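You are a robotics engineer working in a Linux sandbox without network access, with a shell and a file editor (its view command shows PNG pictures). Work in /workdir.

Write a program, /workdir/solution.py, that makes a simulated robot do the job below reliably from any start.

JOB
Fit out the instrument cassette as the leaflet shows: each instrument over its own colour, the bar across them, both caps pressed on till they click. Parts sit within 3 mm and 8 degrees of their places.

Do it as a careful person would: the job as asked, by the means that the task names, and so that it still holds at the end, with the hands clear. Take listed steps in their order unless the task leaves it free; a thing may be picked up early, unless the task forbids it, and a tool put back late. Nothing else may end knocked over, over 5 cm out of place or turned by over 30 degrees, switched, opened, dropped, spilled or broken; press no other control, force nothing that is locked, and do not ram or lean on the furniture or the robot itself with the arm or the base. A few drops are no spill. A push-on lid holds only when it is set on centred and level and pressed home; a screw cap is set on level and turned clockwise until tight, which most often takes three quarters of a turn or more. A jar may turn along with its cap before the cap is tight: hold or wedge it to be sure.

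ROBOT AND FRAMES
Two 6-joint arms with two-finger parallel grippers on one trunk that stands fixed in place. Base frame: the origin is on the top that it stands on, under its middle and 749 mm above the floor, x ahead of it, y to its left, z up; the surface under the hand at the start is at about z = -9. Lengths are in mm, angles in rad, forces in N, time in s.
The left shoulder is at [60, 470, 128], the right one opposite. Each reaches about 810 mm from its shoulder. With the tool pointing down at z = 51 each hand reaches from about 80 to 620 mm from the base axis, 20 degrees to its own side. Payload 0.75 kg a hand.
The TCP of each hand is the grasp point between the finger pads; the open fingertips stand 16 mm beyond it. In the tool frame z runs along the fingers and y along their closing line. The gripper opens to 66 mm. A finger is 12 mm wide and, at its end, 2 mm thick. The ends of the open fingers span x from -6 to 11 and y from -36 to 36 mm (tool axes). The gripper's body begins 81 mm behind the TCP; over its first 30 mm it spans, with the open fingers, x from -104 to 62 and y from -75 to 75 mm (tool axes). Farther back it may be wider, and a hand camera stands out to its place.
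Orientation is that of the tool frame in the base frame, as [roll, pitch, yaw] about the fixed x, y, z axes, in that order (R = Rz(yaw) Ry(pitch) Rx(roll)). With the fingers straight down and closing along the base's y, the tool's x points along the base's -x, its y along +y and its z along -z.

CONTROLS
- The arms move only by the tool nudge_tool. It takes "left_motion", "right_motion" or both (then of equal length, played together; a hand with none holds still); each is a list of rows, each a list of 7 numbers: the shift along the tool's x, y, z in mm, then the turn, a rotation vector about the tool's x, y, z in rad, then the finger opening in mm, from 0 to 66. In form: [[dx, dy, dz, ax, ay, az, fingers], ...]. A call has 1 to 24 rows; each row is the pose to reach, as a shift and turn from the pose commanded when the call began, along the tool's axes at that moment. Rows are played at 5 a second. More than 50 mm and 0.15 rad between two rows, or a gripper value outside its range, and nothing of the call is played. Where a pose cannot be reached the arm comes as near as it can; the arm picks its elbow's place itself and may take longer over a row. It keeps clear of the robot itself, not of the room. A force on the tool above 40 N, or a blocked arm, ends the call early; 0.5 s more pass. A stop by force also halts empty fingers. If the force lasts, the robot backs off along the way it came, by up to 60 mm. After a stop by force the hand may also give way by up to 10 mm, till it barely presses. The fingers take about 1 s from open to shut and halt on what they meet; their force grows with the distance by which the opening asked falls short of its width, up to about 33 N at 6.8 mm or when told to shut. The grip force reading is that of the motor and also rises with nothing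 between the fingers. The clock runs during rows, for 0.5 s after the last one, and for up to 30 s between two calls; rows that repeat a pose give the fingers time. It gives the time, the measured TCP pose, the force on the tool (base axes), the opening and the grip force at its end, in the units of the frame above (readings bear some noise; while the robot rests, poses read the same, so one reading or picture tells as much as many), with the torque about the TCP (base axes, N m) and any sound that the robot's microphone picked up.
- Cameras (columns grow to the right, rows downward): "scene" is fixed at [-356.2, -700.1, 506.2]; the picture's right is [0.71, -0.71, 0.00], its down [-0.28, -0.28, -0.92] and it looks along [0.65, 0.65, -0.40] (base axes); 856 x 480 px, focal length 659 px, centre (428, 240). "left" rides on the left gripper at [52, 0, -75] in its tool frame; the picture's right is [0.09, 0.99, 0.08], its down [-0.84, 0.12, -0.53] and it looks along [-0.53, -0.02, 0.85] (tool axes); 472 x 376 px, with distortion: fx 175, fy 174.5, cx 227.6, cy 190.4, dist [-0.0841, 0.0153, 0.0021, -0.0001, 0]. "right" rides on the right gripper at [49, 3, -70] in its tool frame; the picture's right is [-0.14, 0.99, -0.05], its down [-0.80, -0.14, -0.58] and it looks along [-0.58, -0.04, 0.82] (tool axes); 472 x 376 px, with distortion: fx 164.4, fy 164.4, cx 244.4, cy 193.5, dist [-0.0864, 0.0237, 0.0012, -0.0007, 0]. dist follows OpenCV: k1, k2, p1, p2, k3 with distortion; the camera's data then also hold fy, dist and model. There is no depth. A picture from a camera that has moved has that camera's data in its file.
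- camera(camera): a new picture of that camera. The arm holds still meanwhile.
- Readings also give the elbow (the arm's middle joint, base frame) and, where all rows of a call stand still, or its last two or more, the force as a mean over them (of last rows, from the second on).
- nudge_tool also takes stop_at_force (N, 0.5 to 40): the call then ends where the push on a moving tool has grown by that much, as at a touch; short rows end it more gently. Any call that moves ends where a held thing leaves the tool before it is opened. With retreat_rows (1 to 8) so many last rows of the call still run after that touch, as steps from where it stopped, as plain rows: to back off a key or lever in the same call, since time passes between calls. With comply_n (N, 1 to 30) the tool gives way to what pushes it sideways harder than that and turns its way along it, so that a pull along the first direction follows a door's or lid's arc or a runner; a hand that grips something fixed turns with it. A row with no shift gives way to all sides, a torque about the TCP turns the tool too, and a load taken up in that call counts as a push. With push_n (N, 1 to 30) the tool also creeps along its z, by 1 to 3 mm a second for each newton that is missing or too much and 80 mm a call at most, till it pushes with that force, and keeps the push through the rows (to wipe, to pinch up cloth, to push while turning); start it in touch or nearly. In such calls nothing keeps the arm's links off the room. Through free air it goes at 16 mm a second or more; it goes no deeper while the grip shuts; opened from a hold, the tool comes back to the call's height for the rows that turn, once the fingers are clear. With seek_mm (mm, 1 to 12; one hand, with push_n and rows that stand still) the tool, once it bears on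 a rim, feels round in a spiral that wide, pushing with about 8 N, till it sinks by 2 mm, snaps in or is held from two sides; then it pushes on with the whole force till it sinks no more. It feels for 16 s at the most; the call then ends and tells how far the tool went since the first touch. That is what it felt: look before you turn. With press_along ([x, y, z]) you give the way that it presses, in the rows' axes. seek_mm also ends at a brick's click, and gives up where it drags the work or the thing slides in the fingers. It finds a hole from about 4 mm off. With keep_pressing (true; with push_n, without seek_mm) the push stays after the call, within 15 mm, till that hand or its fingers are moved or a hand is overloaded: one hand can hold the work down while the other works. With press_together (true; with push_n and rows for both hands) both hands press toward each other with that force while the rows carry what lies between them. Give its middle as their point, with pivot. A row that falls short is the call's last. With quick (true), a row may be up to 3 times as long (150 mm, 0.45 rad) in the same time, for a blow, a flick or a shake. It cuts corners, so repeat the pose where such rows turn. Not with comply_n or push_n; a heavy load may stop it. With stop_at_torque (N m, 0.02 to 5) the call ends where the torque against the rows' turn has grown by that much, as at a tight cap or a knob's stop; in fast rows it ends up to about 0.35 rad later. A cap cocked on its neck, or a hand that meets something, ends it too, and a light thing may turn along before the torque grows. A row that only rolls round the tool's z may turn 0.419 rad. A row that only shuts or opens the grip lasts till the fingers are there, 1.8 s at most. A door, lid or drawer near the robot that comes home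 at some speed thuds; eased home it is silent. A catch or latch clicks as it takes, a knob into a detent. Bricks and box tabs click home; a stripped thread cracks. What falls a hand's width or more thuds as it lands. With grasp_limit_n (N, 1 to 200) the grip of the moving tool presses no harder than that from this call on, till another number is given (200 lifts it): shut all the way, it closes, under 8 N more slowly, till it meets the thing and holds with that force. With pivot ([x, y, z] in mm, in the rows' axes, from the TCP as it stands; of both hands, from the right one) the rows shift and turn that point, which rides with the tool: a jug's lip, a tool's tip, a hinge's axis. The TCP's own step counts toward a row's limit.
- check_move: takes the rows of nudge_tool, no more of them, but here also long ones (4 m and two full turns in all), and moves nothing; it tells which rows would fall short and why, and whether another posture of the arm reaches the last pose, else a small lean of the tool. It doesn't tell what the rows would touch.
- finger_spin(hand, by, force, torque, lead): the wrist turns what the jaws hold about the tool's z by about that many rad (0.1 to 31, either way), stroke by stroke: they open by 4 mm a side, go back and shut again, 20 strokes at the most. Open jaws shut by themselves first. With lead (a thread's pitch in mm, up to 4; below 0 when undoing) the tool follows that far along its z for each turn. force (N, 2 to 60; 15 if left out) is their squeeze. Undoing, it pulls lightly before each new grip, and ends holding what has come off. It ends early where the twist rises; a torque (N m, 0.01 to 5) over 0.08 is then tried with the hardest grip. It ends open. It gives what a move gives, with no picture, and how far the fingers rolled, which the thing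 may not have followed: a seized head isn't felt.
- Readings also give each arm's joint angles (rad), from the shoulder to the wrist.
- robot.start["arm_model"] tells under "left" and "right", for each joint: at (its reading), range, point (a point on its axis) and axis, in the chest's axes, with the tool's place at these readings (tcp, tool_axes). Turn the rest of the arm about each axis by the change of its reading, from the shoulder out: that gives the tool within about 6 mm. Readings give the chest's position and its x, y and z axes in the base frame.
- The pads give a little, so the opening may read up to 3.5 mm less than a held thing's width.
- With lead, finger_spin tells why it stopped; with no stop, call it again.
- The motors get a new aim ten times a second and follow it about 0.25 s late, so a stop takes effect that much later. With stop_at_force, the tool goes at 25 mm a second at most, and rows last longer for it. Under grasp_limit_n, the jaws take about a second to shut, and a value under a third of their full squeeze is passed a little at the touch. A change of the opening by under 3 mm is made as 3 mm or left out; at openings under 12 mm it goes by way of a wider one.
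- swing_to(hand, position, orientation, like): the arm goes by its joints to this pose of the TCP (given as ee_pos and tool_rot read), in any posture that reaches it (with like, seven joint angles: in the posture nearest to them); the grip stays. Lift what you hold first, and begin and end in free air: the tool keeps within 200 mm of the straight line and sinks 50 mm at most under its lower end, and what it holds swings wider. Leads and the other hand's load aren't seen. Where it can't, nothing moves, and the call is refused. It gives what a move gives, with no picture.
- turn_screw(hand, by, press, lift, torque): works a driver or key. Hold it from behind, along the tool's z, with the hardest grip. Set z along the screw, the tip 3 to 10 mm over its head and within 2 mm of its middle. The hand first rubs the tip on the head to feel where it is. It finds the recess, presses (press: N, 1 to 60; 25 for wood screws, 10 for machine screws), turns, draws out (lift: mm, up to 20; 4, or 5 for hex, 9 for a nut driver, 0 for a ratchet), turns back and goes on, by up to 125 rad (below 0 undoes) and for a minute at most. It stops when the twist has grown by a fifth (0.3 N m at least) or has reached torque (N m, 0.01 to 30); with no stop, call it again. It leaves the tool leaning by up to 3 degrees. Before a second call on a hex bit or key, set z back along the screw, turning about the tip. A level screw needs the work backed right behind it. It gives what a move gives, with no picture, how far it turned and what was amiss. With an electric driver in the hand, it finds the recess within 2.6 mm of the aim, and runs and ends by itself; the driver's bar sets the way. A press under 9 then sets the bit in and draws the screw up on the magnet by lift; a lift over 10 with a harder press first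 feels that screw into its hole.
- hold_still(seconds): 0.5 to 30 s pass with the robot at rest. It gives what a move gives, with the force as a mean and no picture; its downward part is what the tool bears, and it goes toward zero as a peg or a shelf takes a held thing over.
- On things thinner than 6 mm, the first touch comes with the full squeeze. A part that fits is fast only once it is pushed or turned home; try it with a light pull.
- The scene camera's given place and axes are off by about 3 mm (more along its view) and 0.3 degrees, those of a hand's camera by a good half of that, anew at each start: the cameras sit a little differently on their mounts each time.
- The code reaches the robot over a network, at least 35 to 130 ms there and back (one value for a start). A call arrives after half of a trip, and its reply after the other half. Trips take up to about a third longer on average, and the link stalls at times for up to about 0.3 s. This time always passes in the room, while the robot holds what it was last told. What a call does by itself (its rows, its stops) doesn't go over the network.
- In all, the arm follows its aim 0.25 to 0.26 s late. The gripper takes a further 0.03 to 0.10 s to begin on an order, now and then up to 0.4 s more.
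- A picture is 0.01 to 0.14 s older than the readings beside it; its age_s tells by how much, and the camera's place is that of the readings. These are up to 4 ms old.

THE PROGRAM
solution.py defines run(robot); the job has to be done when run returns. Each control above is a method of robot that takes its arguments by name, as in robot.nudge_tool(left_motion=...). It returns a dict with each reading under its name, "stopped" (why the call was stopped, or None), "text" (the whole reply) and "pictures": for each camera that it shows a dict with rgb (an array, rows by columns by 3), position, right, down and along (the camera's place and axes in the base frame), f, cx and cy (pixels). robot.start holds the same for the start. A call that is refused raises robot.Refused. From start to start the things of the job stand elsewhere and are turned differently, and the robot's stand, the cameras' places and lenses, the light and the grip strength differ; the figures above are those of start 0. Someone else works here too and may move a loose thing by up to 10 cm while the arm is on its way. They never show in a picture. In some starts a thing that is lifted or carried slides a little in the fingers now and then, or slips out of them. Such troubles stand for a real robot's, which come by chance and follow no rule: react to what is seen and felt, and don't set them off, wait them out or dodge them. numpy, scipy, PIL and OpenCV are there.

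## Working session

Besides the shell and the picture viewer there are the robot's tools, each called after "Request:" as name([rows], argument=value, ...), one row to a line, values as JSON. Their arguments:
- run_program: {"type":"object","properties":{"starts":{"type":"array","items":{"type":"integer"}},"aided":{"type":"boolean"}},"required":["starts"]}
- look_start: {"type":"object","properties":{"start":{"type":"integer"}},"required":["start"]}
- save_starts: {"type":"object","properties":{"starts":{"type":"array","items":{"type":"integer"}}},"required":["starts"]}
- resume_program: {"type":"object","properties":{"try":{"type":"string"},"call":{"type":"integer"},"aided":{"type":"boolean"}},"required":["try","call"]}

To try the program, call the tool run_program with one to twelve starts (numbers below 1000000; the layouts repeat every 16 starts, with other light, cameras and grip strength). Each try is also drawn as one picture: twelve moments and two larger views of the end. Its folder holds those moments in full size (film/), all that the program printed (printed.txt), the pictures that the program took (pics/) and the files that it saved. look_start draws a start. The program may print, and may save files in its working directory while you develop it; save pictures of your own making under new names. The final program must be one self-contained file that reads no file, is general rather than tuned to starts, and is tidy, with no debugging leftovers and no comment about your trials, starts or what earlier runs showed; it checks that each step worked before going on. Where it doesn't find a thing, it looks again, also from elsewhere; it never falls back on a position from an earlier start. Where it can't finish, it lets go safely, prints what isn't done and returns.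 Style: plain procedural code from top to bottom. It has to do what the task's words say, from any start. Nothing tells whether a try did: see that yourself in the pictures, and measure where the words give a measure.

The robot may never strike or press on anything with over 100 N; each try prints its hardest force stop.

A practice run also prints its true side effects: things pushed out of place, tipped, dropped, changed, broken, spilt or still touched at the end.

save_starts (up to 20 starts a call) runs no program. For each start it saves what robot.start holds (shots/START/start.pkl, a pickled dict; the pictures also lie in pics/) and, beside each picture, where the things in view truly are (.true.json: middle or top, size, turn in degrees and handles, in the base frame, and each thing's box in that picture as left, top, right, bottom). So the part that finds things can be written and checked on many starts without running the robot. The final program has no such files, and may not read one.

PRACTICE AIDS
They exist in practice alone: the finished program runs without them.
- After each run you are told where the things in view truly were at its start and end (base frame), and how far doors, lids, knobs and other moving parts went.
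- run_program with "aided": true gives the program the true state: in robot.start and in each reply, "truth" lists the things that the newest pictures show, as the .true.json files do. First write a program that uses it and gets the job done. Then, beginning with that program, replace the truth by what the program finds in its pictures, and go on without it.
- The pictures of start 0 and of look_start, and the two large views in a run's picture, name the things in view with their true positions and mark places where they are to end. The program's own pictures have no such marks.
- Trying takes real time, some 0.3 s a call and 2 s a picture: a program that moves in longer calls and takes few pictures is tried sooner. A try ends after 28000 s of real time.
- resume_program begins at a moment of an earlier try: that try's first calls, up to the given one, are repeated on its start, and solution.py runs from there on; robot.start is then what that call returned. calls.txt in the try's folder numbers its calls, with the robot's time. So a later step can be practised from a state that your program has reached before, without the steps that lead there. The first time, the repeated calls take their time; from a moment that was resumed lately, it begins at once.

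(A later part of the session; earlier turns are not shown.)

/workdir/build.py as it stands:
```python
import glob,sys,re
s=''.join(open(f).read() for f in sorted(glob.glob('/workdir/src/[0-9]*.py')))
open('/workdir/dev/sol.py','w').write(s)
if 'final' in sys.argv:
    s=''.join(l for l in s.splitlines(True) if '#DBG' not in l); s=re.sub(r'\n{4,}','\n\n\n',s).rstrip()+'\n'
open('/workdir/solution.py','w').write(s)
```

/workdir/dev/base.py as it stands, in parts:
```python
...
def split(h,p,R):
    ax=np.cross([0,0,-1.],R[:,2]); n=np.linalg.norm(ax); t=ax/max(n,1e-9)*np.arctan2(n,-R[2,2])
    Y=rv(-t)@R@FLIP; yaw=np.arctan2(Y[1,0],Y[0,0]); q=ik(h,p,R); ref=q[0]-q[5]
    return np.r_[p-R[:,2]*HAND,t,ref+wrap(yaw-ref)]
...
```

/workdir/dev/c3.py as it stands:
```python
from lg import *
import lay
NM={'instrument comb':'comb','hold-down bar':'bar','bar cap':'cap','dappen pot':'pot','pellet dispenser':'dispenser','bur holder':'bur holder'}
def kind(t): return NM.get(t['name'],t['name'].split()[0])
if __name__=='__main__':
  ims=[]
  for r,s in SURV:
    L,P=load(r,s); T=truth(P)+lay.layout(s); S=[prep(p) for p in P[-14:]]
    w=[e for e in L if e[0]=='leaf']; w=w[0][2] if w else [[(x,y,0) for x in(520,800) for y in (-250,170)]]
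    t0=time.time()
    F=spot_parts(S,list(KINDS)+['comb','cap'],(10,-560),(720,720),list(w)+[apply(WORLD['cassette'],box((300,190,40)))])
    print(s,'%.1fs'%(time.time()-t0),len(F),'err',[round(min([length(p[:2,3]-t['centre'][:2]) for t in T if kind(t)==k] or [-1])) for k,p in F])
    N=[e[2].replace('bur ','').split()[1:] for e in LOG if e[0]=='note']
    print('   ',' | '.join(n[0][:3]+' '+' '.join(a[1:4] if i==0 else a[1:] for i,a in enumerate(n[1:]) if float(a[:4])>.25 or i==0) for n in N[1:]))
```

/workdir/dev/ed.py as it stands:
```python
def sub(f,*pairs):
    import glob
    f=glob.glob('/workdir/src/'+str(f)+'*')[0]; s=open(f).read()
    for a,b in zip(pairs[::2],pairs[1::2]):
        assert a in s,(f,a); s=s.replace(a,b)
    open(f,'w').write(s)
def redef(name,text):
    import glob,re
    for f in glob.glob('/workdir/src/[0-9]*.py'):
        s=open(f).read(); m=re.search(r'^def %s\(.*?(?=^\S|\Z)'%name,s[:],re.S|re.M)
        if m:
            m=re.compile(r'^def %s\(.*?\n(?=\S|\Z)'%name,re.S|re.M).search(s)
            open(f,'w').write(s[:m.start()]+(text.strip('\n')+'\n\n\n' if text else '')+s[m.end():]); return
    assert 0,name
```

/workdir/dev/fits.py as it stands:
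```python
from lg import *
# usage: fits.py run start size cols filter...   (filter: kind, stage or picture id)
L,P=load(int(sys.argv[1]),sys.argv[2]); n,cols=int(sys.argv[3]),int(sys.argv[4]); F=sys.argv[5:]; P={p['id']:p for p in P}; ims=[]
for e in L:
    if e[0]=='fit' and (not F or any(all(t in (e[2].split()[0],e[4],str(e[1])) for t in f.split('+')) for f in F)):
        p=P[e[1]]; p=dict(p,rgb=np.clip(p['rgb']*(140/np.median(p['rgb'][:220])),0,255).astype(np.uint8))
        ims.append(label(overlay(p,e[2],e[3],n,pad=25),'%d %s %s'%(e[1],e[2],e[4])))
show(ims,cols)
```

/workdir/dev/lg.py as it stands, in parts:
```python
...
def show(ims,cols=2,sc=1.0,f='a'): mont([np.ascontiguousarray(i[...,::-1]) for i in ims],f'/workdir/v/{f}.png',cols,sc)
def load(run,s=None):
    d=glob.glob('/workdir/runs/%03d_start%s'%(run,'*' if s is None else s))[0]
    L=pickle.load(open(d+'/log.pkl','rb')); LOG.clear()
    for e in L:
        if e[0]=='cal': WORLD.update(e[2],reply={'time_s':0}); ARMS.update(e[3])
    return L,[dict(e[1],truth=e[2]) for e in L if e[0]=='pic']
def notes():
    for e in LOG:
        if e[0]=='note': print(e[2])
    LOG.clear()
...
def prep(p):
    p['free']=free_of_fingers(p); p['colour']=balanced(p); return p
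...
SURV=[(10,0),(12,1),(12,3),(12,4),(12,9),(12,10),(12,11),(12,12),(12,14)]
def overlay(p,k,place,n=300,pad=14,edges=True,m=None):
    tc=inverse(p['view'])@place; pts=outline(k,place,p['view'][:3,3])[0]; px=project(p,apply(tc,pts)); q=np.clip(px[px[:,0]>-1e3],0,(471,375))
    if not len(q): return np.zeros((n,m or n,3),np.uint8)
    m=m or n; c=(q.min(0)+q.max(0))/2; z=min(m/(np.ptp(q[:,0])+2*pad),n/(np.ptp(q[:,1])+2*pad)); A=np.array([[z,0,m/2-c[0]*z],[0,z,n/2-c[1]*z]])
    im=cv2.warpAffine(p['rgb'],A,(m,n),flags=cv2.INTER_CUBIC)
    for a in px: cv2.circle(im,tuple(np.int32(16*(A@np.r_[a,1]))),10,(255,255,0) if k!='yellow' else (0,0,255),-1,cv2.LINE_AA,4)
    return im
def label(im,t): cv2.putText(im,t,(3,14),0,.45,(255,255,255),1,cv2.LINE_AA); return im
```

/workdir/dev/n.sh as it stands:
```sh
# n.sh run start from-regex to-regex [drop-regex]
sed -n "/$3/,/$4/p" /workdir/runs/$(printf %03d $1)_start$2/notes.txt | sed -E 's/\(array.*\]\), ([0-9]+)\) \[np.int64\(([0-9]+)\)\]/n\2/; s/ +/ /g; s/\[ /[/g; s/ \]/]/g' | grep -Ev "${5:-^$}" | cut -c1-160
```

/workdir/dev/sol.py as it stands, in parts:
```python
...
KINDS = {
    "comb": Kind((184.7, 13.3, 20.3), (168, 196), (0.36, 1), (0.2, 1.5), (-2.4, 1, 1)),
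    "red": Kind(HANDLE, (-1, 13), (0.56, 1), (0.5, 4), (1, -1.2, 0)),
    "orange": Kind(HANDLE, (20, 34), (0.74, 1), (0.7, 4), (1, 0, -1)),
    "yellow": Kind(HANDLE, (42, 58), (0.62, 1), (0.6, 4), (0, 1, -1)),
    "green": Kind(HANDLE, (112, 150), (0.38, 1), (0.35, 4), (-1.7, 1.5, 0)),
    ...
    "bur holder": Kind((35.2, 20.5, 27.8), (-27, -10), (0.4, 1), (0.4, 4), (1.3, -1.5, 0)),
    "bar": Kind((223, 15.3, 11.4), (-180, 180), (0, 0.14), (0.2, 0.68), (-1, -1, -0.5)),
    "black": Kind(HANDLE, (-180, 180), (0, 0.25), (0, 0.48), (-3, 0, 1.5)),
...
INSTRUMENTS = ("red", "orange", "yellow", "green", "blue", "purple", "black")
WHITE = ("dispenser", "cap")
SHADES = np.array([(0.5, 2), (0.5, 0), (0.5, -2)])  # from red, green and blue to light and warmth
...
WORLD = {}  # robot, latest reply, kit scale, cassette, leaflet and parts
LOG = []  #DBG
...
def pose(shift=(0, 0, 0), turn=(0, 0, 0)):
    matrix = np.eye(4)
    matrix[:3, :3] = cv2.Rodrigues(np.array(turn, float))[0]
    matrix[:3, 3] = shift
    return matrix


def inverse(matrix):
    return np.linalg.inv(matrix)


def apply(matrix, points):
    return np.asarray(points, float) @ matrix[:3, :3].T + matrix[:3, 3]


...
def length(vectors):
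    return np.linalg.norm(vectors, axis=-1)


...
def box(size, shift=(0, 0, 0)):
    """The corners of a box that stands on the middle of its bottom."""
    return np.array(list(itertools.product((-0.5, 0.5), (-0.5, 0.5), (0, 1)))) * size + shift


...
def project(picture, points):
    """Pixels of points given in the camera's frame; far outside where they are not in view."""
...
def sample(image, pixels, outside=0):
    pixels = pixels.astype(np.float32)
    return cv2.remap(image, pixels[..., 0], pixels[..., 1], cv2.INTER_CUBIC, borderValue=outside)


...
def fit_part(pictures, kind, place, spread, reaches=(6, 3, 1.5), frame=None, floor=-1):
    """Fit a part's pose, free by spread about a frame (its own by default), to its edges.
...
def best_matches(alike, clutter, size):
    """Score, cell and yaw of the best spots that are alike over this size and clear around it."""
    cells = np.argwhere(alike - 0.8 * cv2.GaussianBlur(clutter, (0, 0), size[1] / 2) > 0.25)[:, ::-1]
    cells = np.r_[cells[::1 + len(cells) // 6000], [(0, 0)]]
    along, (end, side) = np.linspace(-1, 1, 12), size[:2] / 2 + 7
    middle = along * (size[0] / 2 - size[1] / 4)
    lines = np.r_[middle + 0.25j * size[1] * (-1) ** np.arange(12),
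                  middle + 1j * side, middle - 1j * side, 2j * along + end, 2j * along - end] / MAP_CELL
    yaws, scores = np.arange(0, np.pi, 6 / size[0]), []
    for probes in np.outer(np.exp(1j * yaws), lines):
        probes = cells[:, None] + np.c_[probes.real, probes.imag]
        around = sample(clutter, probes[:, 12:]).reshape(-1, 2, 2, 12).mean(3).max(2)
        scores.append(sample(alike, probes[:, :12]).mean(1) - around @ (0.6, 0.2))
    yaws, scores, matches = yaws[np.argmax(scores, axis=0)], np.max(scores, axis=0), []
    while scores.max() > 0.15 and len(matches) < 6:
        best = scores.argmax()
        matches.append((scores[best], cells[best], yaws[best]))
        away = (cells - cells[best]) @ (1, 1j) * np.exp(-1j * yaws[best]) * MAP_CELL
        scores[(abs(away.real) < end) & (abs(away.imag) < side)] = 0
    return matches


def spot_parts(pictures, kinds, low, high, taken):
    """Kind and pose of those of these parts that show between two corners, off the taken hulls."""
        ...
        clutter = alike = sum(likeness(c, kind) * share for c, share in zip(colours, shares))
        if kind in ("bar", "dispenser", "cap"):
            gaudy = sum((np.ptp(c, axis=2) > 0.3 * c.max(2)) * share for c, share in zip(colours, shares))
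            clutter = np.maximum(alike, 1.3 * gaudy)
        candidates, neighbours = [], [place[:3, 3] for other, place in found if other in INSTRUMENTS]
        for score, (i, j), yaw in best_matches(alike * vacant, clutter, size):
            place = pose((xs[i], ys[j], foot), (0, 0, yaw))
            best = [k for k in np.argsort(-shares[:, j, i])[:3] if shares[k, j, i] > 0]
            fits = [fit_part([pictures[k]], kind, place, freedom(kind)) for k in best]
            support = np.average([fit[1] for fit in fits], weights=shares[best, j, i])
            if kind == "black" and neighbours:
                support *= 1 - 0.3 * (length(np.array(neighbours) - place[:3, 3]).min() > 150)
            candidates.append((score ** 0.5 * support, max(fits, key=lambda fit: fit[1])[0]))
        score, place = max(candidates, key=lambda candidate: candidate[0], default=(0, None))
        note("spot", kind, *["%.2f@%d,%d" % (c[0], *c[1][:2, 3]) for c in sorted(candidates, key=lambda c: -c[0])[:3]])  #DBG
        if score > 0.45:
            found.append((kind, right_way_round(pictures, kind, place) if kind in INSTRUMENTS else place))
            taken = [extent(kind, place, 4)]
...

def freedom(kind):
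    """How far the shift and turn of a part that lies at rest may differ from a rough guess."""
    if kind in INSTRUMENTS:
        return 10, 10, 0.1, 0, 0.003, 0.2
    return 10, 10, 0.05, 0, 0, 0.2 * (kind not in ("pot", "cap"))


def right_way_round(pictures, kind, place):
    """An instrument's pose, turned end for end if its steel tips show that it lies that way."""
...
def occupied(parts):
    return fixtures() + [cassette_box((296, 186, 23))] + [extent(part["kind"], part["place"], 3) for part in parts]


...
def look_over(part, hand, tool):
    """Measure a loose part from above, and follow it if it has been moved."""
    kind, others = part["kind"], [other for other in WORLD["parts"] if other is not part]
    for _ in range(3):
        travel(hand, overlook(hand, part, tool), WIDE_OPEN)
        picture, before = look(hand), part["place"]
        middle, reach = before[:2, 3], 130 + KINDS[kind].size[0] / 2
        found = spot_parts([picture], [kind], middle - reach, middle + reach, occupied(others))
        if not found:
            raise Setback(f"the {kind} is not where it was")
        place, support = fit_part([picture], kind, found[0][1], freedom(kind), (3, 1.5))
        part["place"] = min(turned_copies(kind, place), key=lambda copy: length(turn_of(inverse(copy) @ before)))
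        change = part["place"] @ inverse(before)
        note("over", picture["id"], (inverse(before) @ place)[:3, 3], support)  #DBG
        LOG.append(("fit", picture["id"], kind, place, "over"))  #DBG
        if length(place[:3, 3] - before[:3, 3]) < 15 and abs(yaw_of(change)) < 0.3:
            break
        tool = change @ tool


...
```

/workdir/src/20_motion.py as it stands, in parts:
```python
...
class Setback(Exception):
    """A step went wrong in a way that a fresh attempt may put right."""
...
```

```bash
cd /workdir && cat > dev/sm.py <<'E'
# sm.py run starts... : one line per attempt
import sys,re,glob
for s in sys.argv[2:]:
    T=open('/workdir/runs/%03d_start%s/notes.txt'%(int(sys.argv[1]),s)).read(); print('start',s,T.strip().split('\n')[-1])
    for B in T.split('==== ')[1:]:
        N=[(l.split()+['',''])[1:] for l in B.replace('[',' ').replace(']',' ').split('\n')[1:]]; G=lambda k:[n[1:-2] for n in N if n[0]==k]
        f=lambda v:'%d'%round(100*float(v))
        o=[B.split('\n')[0][:4].ljust(4),(B.split('\n')+['',''])[1].split(' ')[0]]
        o+=[p[0][0]+'%.1f'%float(p[1]) for p in G('plan')]+['o'+f(n[-1]) for n in G('over')]+['n'+f(n[-1]) for n in G('near')]
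        H=G('held')
        if H: o+=['h'+f(H[0][-1])+'-'+f(min(float(h[-1]) for h in H)),'dz%.1f'%sum(float(h[3]) for h in H)]
        if G('hop'): o+=['hops%d'%len(G('hop'))]+['d%.0f/%.0f'%(float(d[2]),float(d[5])) for d in G('down')]
        o+=['P%s:%.0fN'%(p[0],float(p[-1])) for p in G('press')[-1:]]+[h[0] for h in G('heard')]
        o+=['C%s %s s%s'%(c[0],' '.join(['%.1f'%float(v) for v in c[1:4]]+['%.0f'%float(v) for v in c[4:7]]),f(c[7])) for c in G('check')]
        o+=['NOCAS']*len(G('no'))+['!'+' '.join(n)[:70] for n in G('SETBACK')]
        print(' '.join(o))
E
python3 dev/sm.py 18 0 3; sh dev/n.sh 18 0 "==== disp" SETB | head -4;  sh dev/n.sh 18 3 "==== \(disp\|pot\|bar\)" "SETB\|grip" "travel|refused"| head -30
```

```text
start 0 808 cpu 35.24
comb 154 l0.8 o99 n97 h88-78 dz-2.1 hops1 d-0/2 C43 0.1 -0.3 -0.1 -11 -7 0 s89
comb 189 r0.5 o99 n98 h94-90 dz-1.9 hops1 d3/3 C51 0.1 0.3 -0.2 34 -7 6 s96
red  224 l1.7 o98 n97 h89-58 dz1.0 hops1 d-1/0 C59 0.9 -0.6 0.9 0 -3 -3 s86
oran 254 l1.0 o97 n96 h78-52 dz1.9 hops1 d-1/-0 C67 -0.1 -1.1 1.0 -0 3 -7 s87
yell 288 l1.0 o97 n94 h73-51 dz0.5 hops1 d-2/1 C75 0.7 0.1 1.1 -0 5 -2 s77
gree 318 l1.0 o96 n97 h90-30 dz-0.2 hops1 d0/1 C83 0.8 -0.0 0.2 -0 -6 3 s58
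blue 345 l1.0 o98 n97 h90-35 dz-0.6 hops1 d0/0 C91 0.8 -0.3 0.2 -0 2 2 s62
purp 372 l1.4 o95 n92 h84-27 dz2.3 hops1 d-1/2 C99 -0.1 -0.4 0.3 -0 6 -2 s64
blac 400 l3.1 o82 n82 h91-25 dz-1.3 hops1 d-1/3 C107 1.8 -0.2 -0.5 -0 13 -7 s60
disp 440 !the dispenser is not where it was
disp 507 !the dispenser is not where it was
bur  576 r0.0 o67 n87 h73-22 dz-3.9 hops5 d1/0 d0/2 d2/1 d5/5 d5/5 C159 -0.1 -1.3 -1.5 -69 1 -10 s71
pot  631 r0.5 o75 n94 h74-17 dz0.1 hops5 d1/-1 d2/0 d2/-0 d3/2 d1/0 C173 2.5 0.5 0.3 9 -90 4 s89
bar  688 r1.2 o84 n92 h85-42 dz-1.6 hops1 d3/1 C181 0.8 -0.7 1.2 -80 12 -8 s50
cap  723 l0.3 o82 n85 h64-44 dz1.5 hops1 d0/0 P9:15N snap C189 0.1 0.1 -0.6 31 24 -11 s93
cap  756 l1.4 o96 n96 h79-70 dz1.7 hops1 d1/2 P21:17N snap C197 -0.1 -0.2 -0.9 -24 -29 -49 s82
start 3 895 cpu 39.73
comb 158 r1.7 o96 n99 h90-78 dz0.1 hops1 d-1/0 C43 -0.4 -1.1 -1.2 -57 -7 1 s87
comb 190 r0.8 o99 n99 h93-79 dz-0.2 hops3 d4/-0 d0/-0 C53 0.9 -0.1 -0.8 64 9 -0 s91
red  232 l2.0 o98 n98 h90-81 dz1.5 hops1 d-1/0 C61 -0.3 -0.5 0.9 -0 1 -5 s95
oran 260 l2.7 o98 n94 h89-71 dz0.9 hops1 d-2/0 C69 0.2 -0.3 0.9 0 4 5 s93
yell 285 l0.9 o98 n96 h84-74 dz-0.6 hops1 d0/0 C77 -0.5 -0.1 1.1 -0 1 -0 s90
gree 321 l0.9 o94 n92 h92-43 dz-0.2 hops1 d-0/0 C85 0.4 0.6 0.2 -0 3 -4 s82
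blue 350 l1.0 o98 n97 h90-39 dz-0.6 hops1 d0/0 C93 0.9 0.1 0.3 0 -4 2 s73
purp 379 l0.9 o98 n97 h90-46 dz1.3 hops2 d1/0 d0/-0 C102 -0.8 -1.2 0.4 -0 -1 6 s75
blac 410 l2.4 o94 n92 h92-34 dz-1.9 hops1 d4/1 C110 1.9 -0.1 0.1 -0 1 -14 s62
disp 448 !the dispenser is not where it was
disp 511
bur  516 r0.0 o97 n97 h88-26 dz1.6 hops1 d-0/-1 C137 0.9 -0.7 -1.1 -45 -32 4 s84
pot  550 r0.5 o93 n0 !the pot has moved
pot  622 r0.5 o87 n94 h87-42 dz0.7 hops1 d-1/0 C165 -2.5 -1.9 0.4 -86 99 -56 s92
bar  649 !the bar is not where it was
bar  735 o60 !the bar is not where it was
cap  814 l0.0 o76 n75 h70-67 dz2.1 hops1 d2/1 P12:19N snap C212 0.1 0.2 -1.2 35 -6 59 s89
cap  853 l1.1 o91 n79 h75-75 dz2.2 hops1 d1/1 P12:16N snap C220 -0.0 -0.3 -0.8 -45 -5 6 s90
429 ==== dispenser
440 spot dispenser 0.32@414,-231 0.09@432,-226 0.08@477,-198
440 SETBACK the dispenser is not where it was
501 ==== dispenser
441 ==== dispenser
448 spot dispenser 0.30@386,-189 0.15@503,-56 0.14@408,-179
448 SETBACK the dispenser is not where it was
511 ==== dispenser
511 ==== bur holder
516 spot bur holder 0.97@165,-205
516 over 130 [0.2 -0.3 0.] 0.97
516 plan right 0. [0. 0. 28.] [0. 0. -1.] [-1. 0. 0.]
519 near 131 [-0.09 0.21 -0.01] 0.97
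520 settle 1 [-0.51 -0.58 0.44]
522 settle 1 [0.26 -0.11 1.33]
524 grip 20.1 20.75 [-0.06 -0.34 -0.8]
542 ==== pot
550 spot pot 0.93@177,-134
550 over 138 [-0.03 -0.32 -0.] 0.93
550 plan right 0.49 [0. 0. 29.] [0. 0. -1.] [-1. 0. 0.]
553 near 139 [0.44 0.25 -0.] 0.
553 SETBACK the pot has moved
616 ==== pot
622 spot pot 0.86@126,-67
622 over 158 [0.01 -0.56 -0.] 0.87
622 plan right 0.49 [0. 0. 29.] [0. 0. -1.] [0.5 0.87 0.]
626 near 159 [0. -0.01 -0.] 0.94
627 settle 1 [-0.42 -0.51 1.1]
628 settle 1 [-0.88 -0.15 -0.13]
630 grip 27.2 29.36 [0.81 -0.78 1.14]
649 ==== bar
660 spot bar 0.43@415,-283 0.13@328,-349 0.11@414,-203
660 SETBACK the bar is not where it was
726 ==== bar
```

```bash
cd /workdir/dev && cat > pv.py <<'E'
from lg import *
# pv.py cols scale run:start:id|tTIME ...
ims=[]; C={}
for a in sys.argv[3:]:
    r,s,*I=a.split(':')
    L,P=load(int(r),s); t=0; T={}
    for e in L:
        if e[0]=='move': t=e[4]['time_s']
        if e[0]=='pic': T[e[1]['id']]=t
    for i in I:
        i=min(T,key=lambda k:abs(T[k]-float(i[1:]))) if i[0]=='t' else int(i)
        ims.append(label(P[i]['rgb'].copy(),'s%s #%d t%d'%(s,i,T[i])))
show(ims,int(sys.argv[1]),float(sys.argv[2]))
E
rm -f ../v/a.png; python3 pv.py 2 1.4 18:0:t440 18:3:t448:t660:t735
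```

```text
(no output)
```

View /workdir/v/a.png

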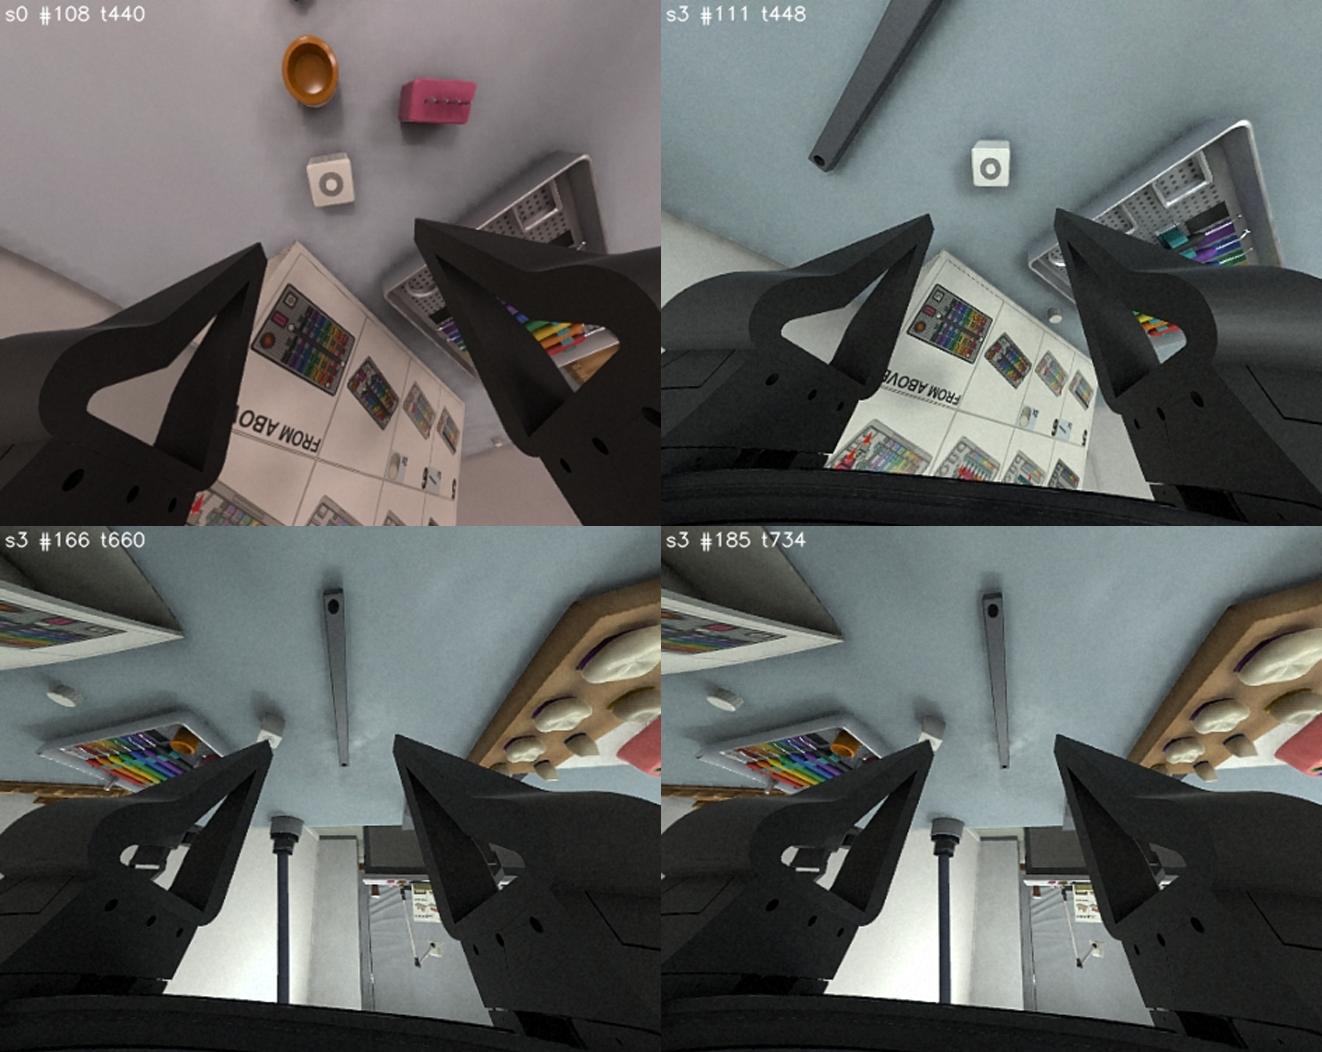

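```bash
cd /workdir && python3 - <<'E'
import sys; sys.path.insert(0,'/workdir/dev')
from ed import *
sub('00','(0, 0.14), (0.2, 0.68)','(0, 0.16), (0.2, 0.74)')
sub('60','middle + 0.25j * size[1] * (-1) ** np.arange(12)','middle + 1j * (size[1] / 2 - 3.5) * (-1) ** np.arange(12)',
'''            fits = [fit_part([pictures[k]], kind, place, freedom(kind)) for k in best]
''','''            place = best_fit([pictures[best[0]]], kind, nearby(kind, place), freedom(kind))[0]
            fits = [fit_part([pictures[k]], kind, place, freedom(kind)) for k in best]
''','def freedom','''def nearby(kind, place):
    """Poses round a rough one, close enough together for a fit to start from."""
    if KINDS[kind].size[0] > 100:
        return [place @ pose((x, 0, 0)) for x in (0, -12, 12, -25, 25)]
    yaws = (0,) if kind in ROUND else (0, 0.5, -0.5)
    return [place @ pose((x, y, 0), (0, 0, yaw)) for x, y in ((0, 0), (6, 0), (-6, 0), (0, 6), (0, -6)) for yaw in yaws]


def best_fit(pictures, kind, guesses, spread):
    """The best pose and its support among fits that start from these guesses."""
    best = guesses[0], 0
    for guess in guesses:
        best = max(best, fit_part(pictures, kind, guess, spread), key=lambda fit: fit[1])
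        if best[1] > 0.88:
            break
    return best


def freedom''','kind not in ("pot", "cap")','kind not in ROUND')
sub('00','WHITE = ("dispenser", "cap")','WHITE, ROUND = ("dispenser", "cap"), ("pot", "cap")')
sub('70','kind not in ("pot", "cap")','kind not in ROUND','''        found = spot_parts([picture], [kind], middle - reach, middle + reach, occupied(others))
        if not found:
            raise Setback(f"the {kind} is not where it was")
        place, support = fit_part([picture], kind, found[0][1], freedom(kind), (3, 1.5))
''','''        place, support = best_fit([picture], kind, nearby(kind, before), freedom(kind))
        if support < 0.7:
            found = spot_parts([picture], [kind], middle - reach, middle + reach, occupied(others))
            if not found:
                raise Setback(f"the {kind} is not where it was")
            place = found[0][1]
        elif kind in INSTRUMENTS:
            place = right_way_round([picture], kind, place)
''')
E
python3 build.py; cd dev; sed -i "s/if e\[0\]=='note'\]/if e[0]=='note' and e[2][:4]=='spot']/" c3.py; python3 c3.py | cut -c1-260 | head -20; sh n.sh 18 0 "==== bur" "==== bar" "travel|refused|settle|cassette|spot"
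```

```text
0 6.4s 15 err [0, 1, 1, 2, 2, 1, 2, 2, 1, 1, 2, 1, 0, 2, 1]
    com .94 | red .97 | ora .93 | yel .95 | gre .95 | blu .95 | pur .94 | hol .90 | bar .82 .32@668,-389 | bla .80 .31@132,-479 .30@123,565 | pot .86 | dis .84 .43@363,-538 | cap .86 .77@559,464 | cap .77
1 6.4s 15 err [2, 1, 5, 5, 3, 3, 4, 4, 1, 7, 4, 2, 3, 7, 7]
    com .93 | red .97 | ora .91 | yel .95 | gre .98 | blu .97 | pur .99 | hol .85 | bar .48 .26@130,-473 | bla .85 .33@374,-560 .28@318,247 | pot .79 | dis .87 | cap .81 .61@148,576 | cap .61
3 6.4s 15 err [1, 2, 1, 1, 1, 1, 0, 1, 1, 0, 0, 1, 2, 1, 1]
    com .97 | red .97 | ora .85 | yel .98 | gre .98 | blu .98 | pur .97 | hol .90 | bar .78 .41@460,84 | bla .84 .30@132,-385 .27@2,-1 | pot .93 | dis .82 | cap .88 .83@498,35 | cap .83
4 6.4s 15 err [2, 3, 2, 1, 1, 2, 2, 1, 2, 2, 3, 3, 2, 2, 1]
    com .84 | red .97 | ora .91 | yel .92 | gre .96 | blu .96 | pur .92 | hol .90 | bar .72 | bla .83 .33@172,416 | pot .84 | dis .85 .32@510,-554 .31@521,-144 | cap .83 .79@522,539 .42@523,-513 | cap .79 .42@523,-513 .33@520,-559
9 6.4s 15 err [4, 6, 6, 5, 6, 6, 7, 7, 9, 7, 13, 7, 10, 10, 9]
    com .95 | red .96 | ora .94 | yel .93 | gre .98 | blu .97 | pur .95 | hol .94 | bar .46 | bla .53 .40@135,-547 .38@355,-493 | pot .87 | dis .89 .35@158,-535 .28@519,358 | cap .87 .82@528,354 .45@149,-555 | cap .82 .45@149,-555 .30@151,-528
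10 6.7s 15 err [2, 2, 2, 2, 2, 1, 2, 2, 1, 2, 2, 1, 2, 2, 2]
    com .96 | red .97 | ora .90 | yel .91 | gre .97 | blu .96 | pur .93 | hol .66 .57@42,-128 .38@42,-128 | bar .74 .55@463,53 .27@453,-43 | bla .67 .41@455,65 .39@111,-517 | pot .92 | dis .87 .33@447,-557 | cap .86 .68@392,248 .40@120,-539 | cap .68 .40@120,-
11 6.4s 15 err [1, 1, 1, 2, 1, 1, 1, 1, 1, 0, 1, 2, 0, 2, 2]
    com .95 | red .96 | ora .92 | yel .95 | gre .97 | blu .97 | pur .95 | hol .81 .44@622,-220 | bar .65 .35@369,223 .31@158,-468 | bla .87 .40@421,222 .38@353,478 | pot .56 | dis .79 .27@594,712 | cap .82 .75@552,510 | cap .75
12 6.6s 15 err [6, 5, 6, 6, 6, 6, 6, 6, 5, 5, 6, 5, 6, 6, 6]
    com .95 | red .98 | ora .92 | yel .96 | gre .97 | blu .98 | pur .95 | hol .80 | bar .57 .27@372,229 | bla .87 .29@310,-395 | pot .84 | dis .68 .27@556,388 | cap .83 .77@569,387 .31@72,-357 | cap .75 .31@72,-357
14 6.8s 15 err [2, 3, 4, 3, 3, 3, 3, 5, 4, 2, 4, 4, 4, 4, 3]
    com .93 | red .96 | ora .89 | yel .97 | gre .97 | blu .97 | pur .92 | hol .94 | bar .59 .52@369,-560 .35@160,-463 | bla .89 .40@141,-485 .34@385,-552 | pot .84 | dis .76 .61@510,-265 .27@567,387 | cap .80 .72@508,176 .36@523,-265 | cap .72 .36@523,-265
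567 ==== bur holder
576 over 146 [0.07 0.31 -0.04] 0.67
576 plan right 0. [0. 0. 28.] [0. 0. -1.] [-1. 0. 0.]
578 near 147 [-1.31 -0.02 -0.01] 0.87
582 grip 20.1 20.45 [0.18 0.27 1.]
585 held 148 [-0.53 -0.09 1.44 6.02 23.48 0.27] 0.73
592 held 149 [-0.26 -0.05 0.38 -1.57 3.54 1.4] 0.69
594 held 150 [0.04 0.13 -0.08 -13.26 10.41 0.99] 0.46
596 hop 0 [0. 0.] [0.36 -0.38 -0.19 0.36 -0.38 -0.24] [3.3 2.5 5.6]
597 held 151 [1.61 -0.13 -2.01 14.59 22.14 8.44] 0.22
597 down [-1.85 -0.23 0.86 -1.86 -0.64 0.01] [-1.7 -3.5 5.4]
601 hop 1 [-0.15 0.15] [-1.27 -0.3 0.9 -1.27 -0.13 0.72] [4.3 4.9 7.4]
602 held 152 [0.72 -0.05 0.02 6. -51.44 7.05] 0.24
602 down [-1.6 0.16 0.01 -1.63 0.19 1.55] [7.2 9.1 14.6]
603 held 153 [-1.53 0.21 0.78 -9.2 59.38 -6.4] 0.49
606 hop 2 [0.36 0.24] [-0.45 -0.37 -0.01 -0.45 -0.37 -0.14] [1.8 2.3 6.8]
606 held 154 [0.78 -0.18 -1.8 7.01 14.21 8.95] 0.26
606 down [-1.92 -0.04 1.93 -1.93 -0.25 1.16] [-0.5 0.2 7.8]
610 hop 3 [0.54 0.38] [-1.62 -0.27 1.74 -1.62 -0.26 1.71] [5.3 6.3 11.5]
611 held 155 [-0.13 0.14 -3.02 -3.69 -4.79 -3.81] 0.33
611 down [-1.63 -0.32 4.87 -1.63 -0.16 4.97] [6.3 9.4 15.6]
613 held 156 [-0.79 -0.25 4.9 10.3 1.86 -12.7] 0.44
615 hop 4 [0.7 0.4] [-0.6 -0.23 0.2 -0.6 -0.13 -0.01] [2.7 3.4 5.]
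616 held 157 [0.27 0.05 -4.55 -2.04 3.49 -0.52] 0.31
616 down [-1.43 -0.24 4.96 -1.44 -0.17 4.55] [6.3 9.8 15.]
625 check 159 [-0.14 -1.3 -1.54 -69.22 1.47 -9.94] 0.71
625 ==== pot
631 over 160 [0.23 -0.31 -0.] 0.75
631 plan right 0.53 [0. 0. 29.] [0. 0. -1.] [-1. 0. 0.]
634 near 161 [0.02 -0.22 -0.] 0.94
638 grip 26.5 28.94 [-0.55 -0.01 -0.43]
640 held 162 [-0.12 -0.07 0.12 -0.11 0.78 -0.] 0.74
646 held 163 [-0.53 -0.12 0.57 6.37 39.8 -0.] 0.5
647 held 164 [-0.07 -0.1 0.07 6.18 -11.16 -0.] 0.43
650 hop 0 [0. 0.] [0.16 -1.55 -0.45 0.16 -1.58 -0.33] [-4.3 -4.3 4.4]
651 held 165 [0.22 -0.18 -0.53 25.94 75.3 0.] 0.42
651 down [-2.41 -1.26 1.31 -2.49 -1.29 -0.94] [-11.9 -11. 5.2]
654 hop 1 [-0.07 0.63] [-1.09 -0.68 1.28 -1.09 -0.7 1.17] [4.5 5.2 7.1]
655 held 166 [0.08 -0.18 -0.27 19.39 47.34 -0.] 0.31
655 down [-2.12 -1.17 1.95 -2.15 -1.23 0.48] [6.4 8.8 14.2]
657 held 167 [-0.58 0.58 1.15 -65.39 -76.86 0.] 0.43
660 hop 2 [0.37 0.9] [0.89 -0.54 -0.38 0.89 -0.45 -0.4] [-6.8 -5.5 3.4]
661 held 168 [0.62 -0.4 -1.11 48.41 80.86 0.] 0.35
661 down [-2.23 -0.75 2.02 -2.33 -0.89 -0.41] [-17.5 -17.3 4.]
663 hop 3 [0.02 1.1] [-2.16 -0.79 1.91 -2.16 -0.71 1.81] [5. 4.9 8.9]
664 held 169 [-0.38 -0.02 -0.85 17.75 23.54 -0.] 0.17
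664 down [-2.17 -0.99 3.01 -2.19 -0.89 2.07] [8.3 14. 15.]
666 held 170 [-0.56 0.15 1.88 -29.58 -75.07 -0.] 0.33
669 hop 4 [0.39 1.32] [-0.12 -0.15 -0.21 -0.12 -0.26 -0.29] [0.8 2.3 7.2]
670 held 171 [0.58 -0.24 -0.92 38.59 38.79 0.] 0.33
670 down [-1.5 -1.13 1.32 -1.52 -1.39 0.1] [-15.7 -14.5 4.7]
679 check 173 [2.51 0.54 0.29 9.01 -89.64 4.29] 0.89
679 ==== bar
```

```bash
cd /workdir/dev && rm -f ../v/a.png; python3 fits.py 18 0 240 6 146 147 148 149 150 151 160 161 162 163 164 165 172 173 158 159 180 181| head
```

```text
(no output)
```

View /workdir/v/a.png

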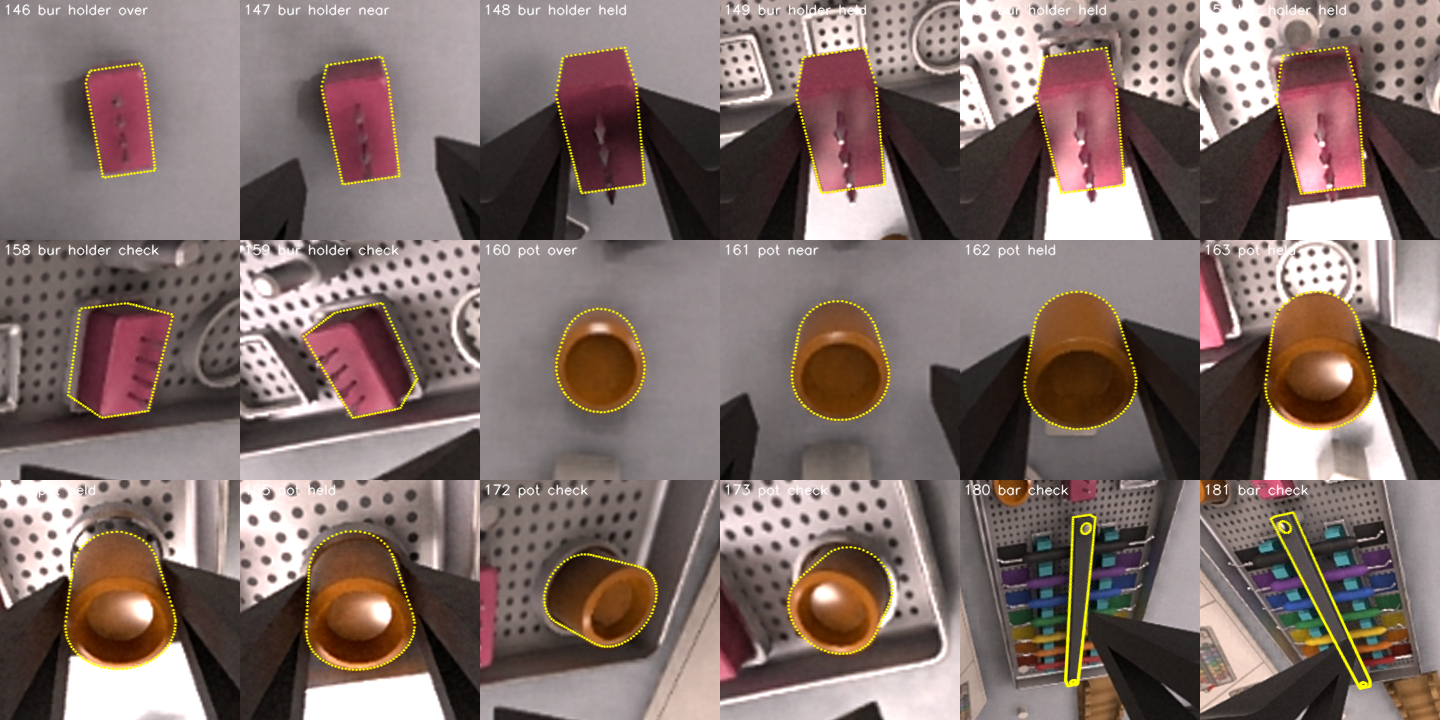

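```bash
cd /workdir/dev && cat > e5.py <<'E'
from lg import *
import sol
ims=[]
for r,s in SURV:
    L,P=load(r,s); S=[prep(p) for p in P[-14:]]
    w=[e for e in L if e[0]=='leaf']; w=w[0][2] if w else [[(x,y,0) for x in(520,800) for y in (-250,170)]]
    C=[]; f0=fit_part
    def f(p,k,*a,**kw):
        r=f0(p,k,*a,**kw)
        if k=='bar': C.append((p[0],*r))
        return r
    sol.fit_part=f
    F=spot_parts(S,['comb','comb','bar'],(10,-560),(720,720),list(w)+[apply(WORLD['cassette'],box((300,190,40)))])
    b=F[-1][1]; C={c[0]['id']:c for c in C if length(c[1][:2,3]-b[:2,3])<40}
    print(s,LOG[-1][2],[round(c[2],2) for c in C.values()],end=' ')
    for p,pl,su in list(C.values())[:2]:
        px=project(p,apply(inverse(p['view'])@pl,np.array([[(x,y,z) for x in range(-90,91,15)] for y,z in((0,11),(22,0),(-22,0))])))
        ok=sample(p['free'],px)[0]>.9; hsv=cv2.cvtColor(sample(p['colour'],px),cv2.COLOR_RGB2HSV); print(np.median(hsv[0,ok],0)[1:],np.median(hsv[1:,ok,2]).round(2),end=' ')
        ims.append(label(overlay(p,'bar',pl,230),'%d %.2f'%(s,su)))
    print()
show(ims,6)
E
rm -f ../v/a.png; python3 e5.py | head -20
```

```text
0 spot bar 0.82@257,-297 0.32@668,-389 0.23@154,-471 [np.float64(0.95), np.float64(0.98), np.float64(0.98)] [0.06 0.55] 1.02 [0.02 0.46] 1.0 
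1 spot bar 0.48@216,-106 0.26@130,-473 0.18@332,250 [np.float64(0.7), np.float64(0.69), np.float64(0.63)] [0.03 0.57] 0.83 [0.04 0.6 ] 0.91 
3 spot bar 0.78@390,-278 0.33@465,94 0.28@335,212 [np.float64(0.9), np.float64(0.98), np.float64(0.9)] [0.02 0.57] 1.01 [0.03 0.55] 0.96 
4 spot bar 0.72@363,-236 0.25@140,-470 0.17@159,-460 [np.float64(0.91), np.float64(0.76), np.float64(0.93)] [0.03 0.57] 1.05 [0.06 0.58] 1.02 
9 spot bar 0.46@300,-294 0.23@93,-445 0.21@227,569 [np.float64(0.62), np.float64(0.45), np.float64(0.57)] [0.04 0.73] 1.14 [0.03 0.66] 1.06 
10 spot bar 0.74@204,-238 0.51@464,64 0.28@164,473 [np.float64(0.87), np.float64(0.97), np.float64(0.98)] [0.02 0.58] 0.87 [0.02 0.59] 0.91 
11 spot bar 0.64@295,-190 0.35@386,222 0.31@158,-468 [np.float64(0.79), np.float64(0.83), np.float64(0.86)] [0.02 0.48] 0.97 [0.02 0.44] 0.92 
12 spot bar 0.56@367,-241 0.27@372,229 0.24@150,459 [np.float64(0.62), np.float64(0.74), np.float64(0.93)] [0.04 0.6 ] 0.92 [0.04 0.65] 1.03 
14 spot bar 0.59@337,-239 0.52@369,-560 0.35@160,-463 [np.float64(0.64), np.float64(0.75), np.float64(0.73)] [0.04 0.62] 0.99 [0.05 0.61] 1.01 
```

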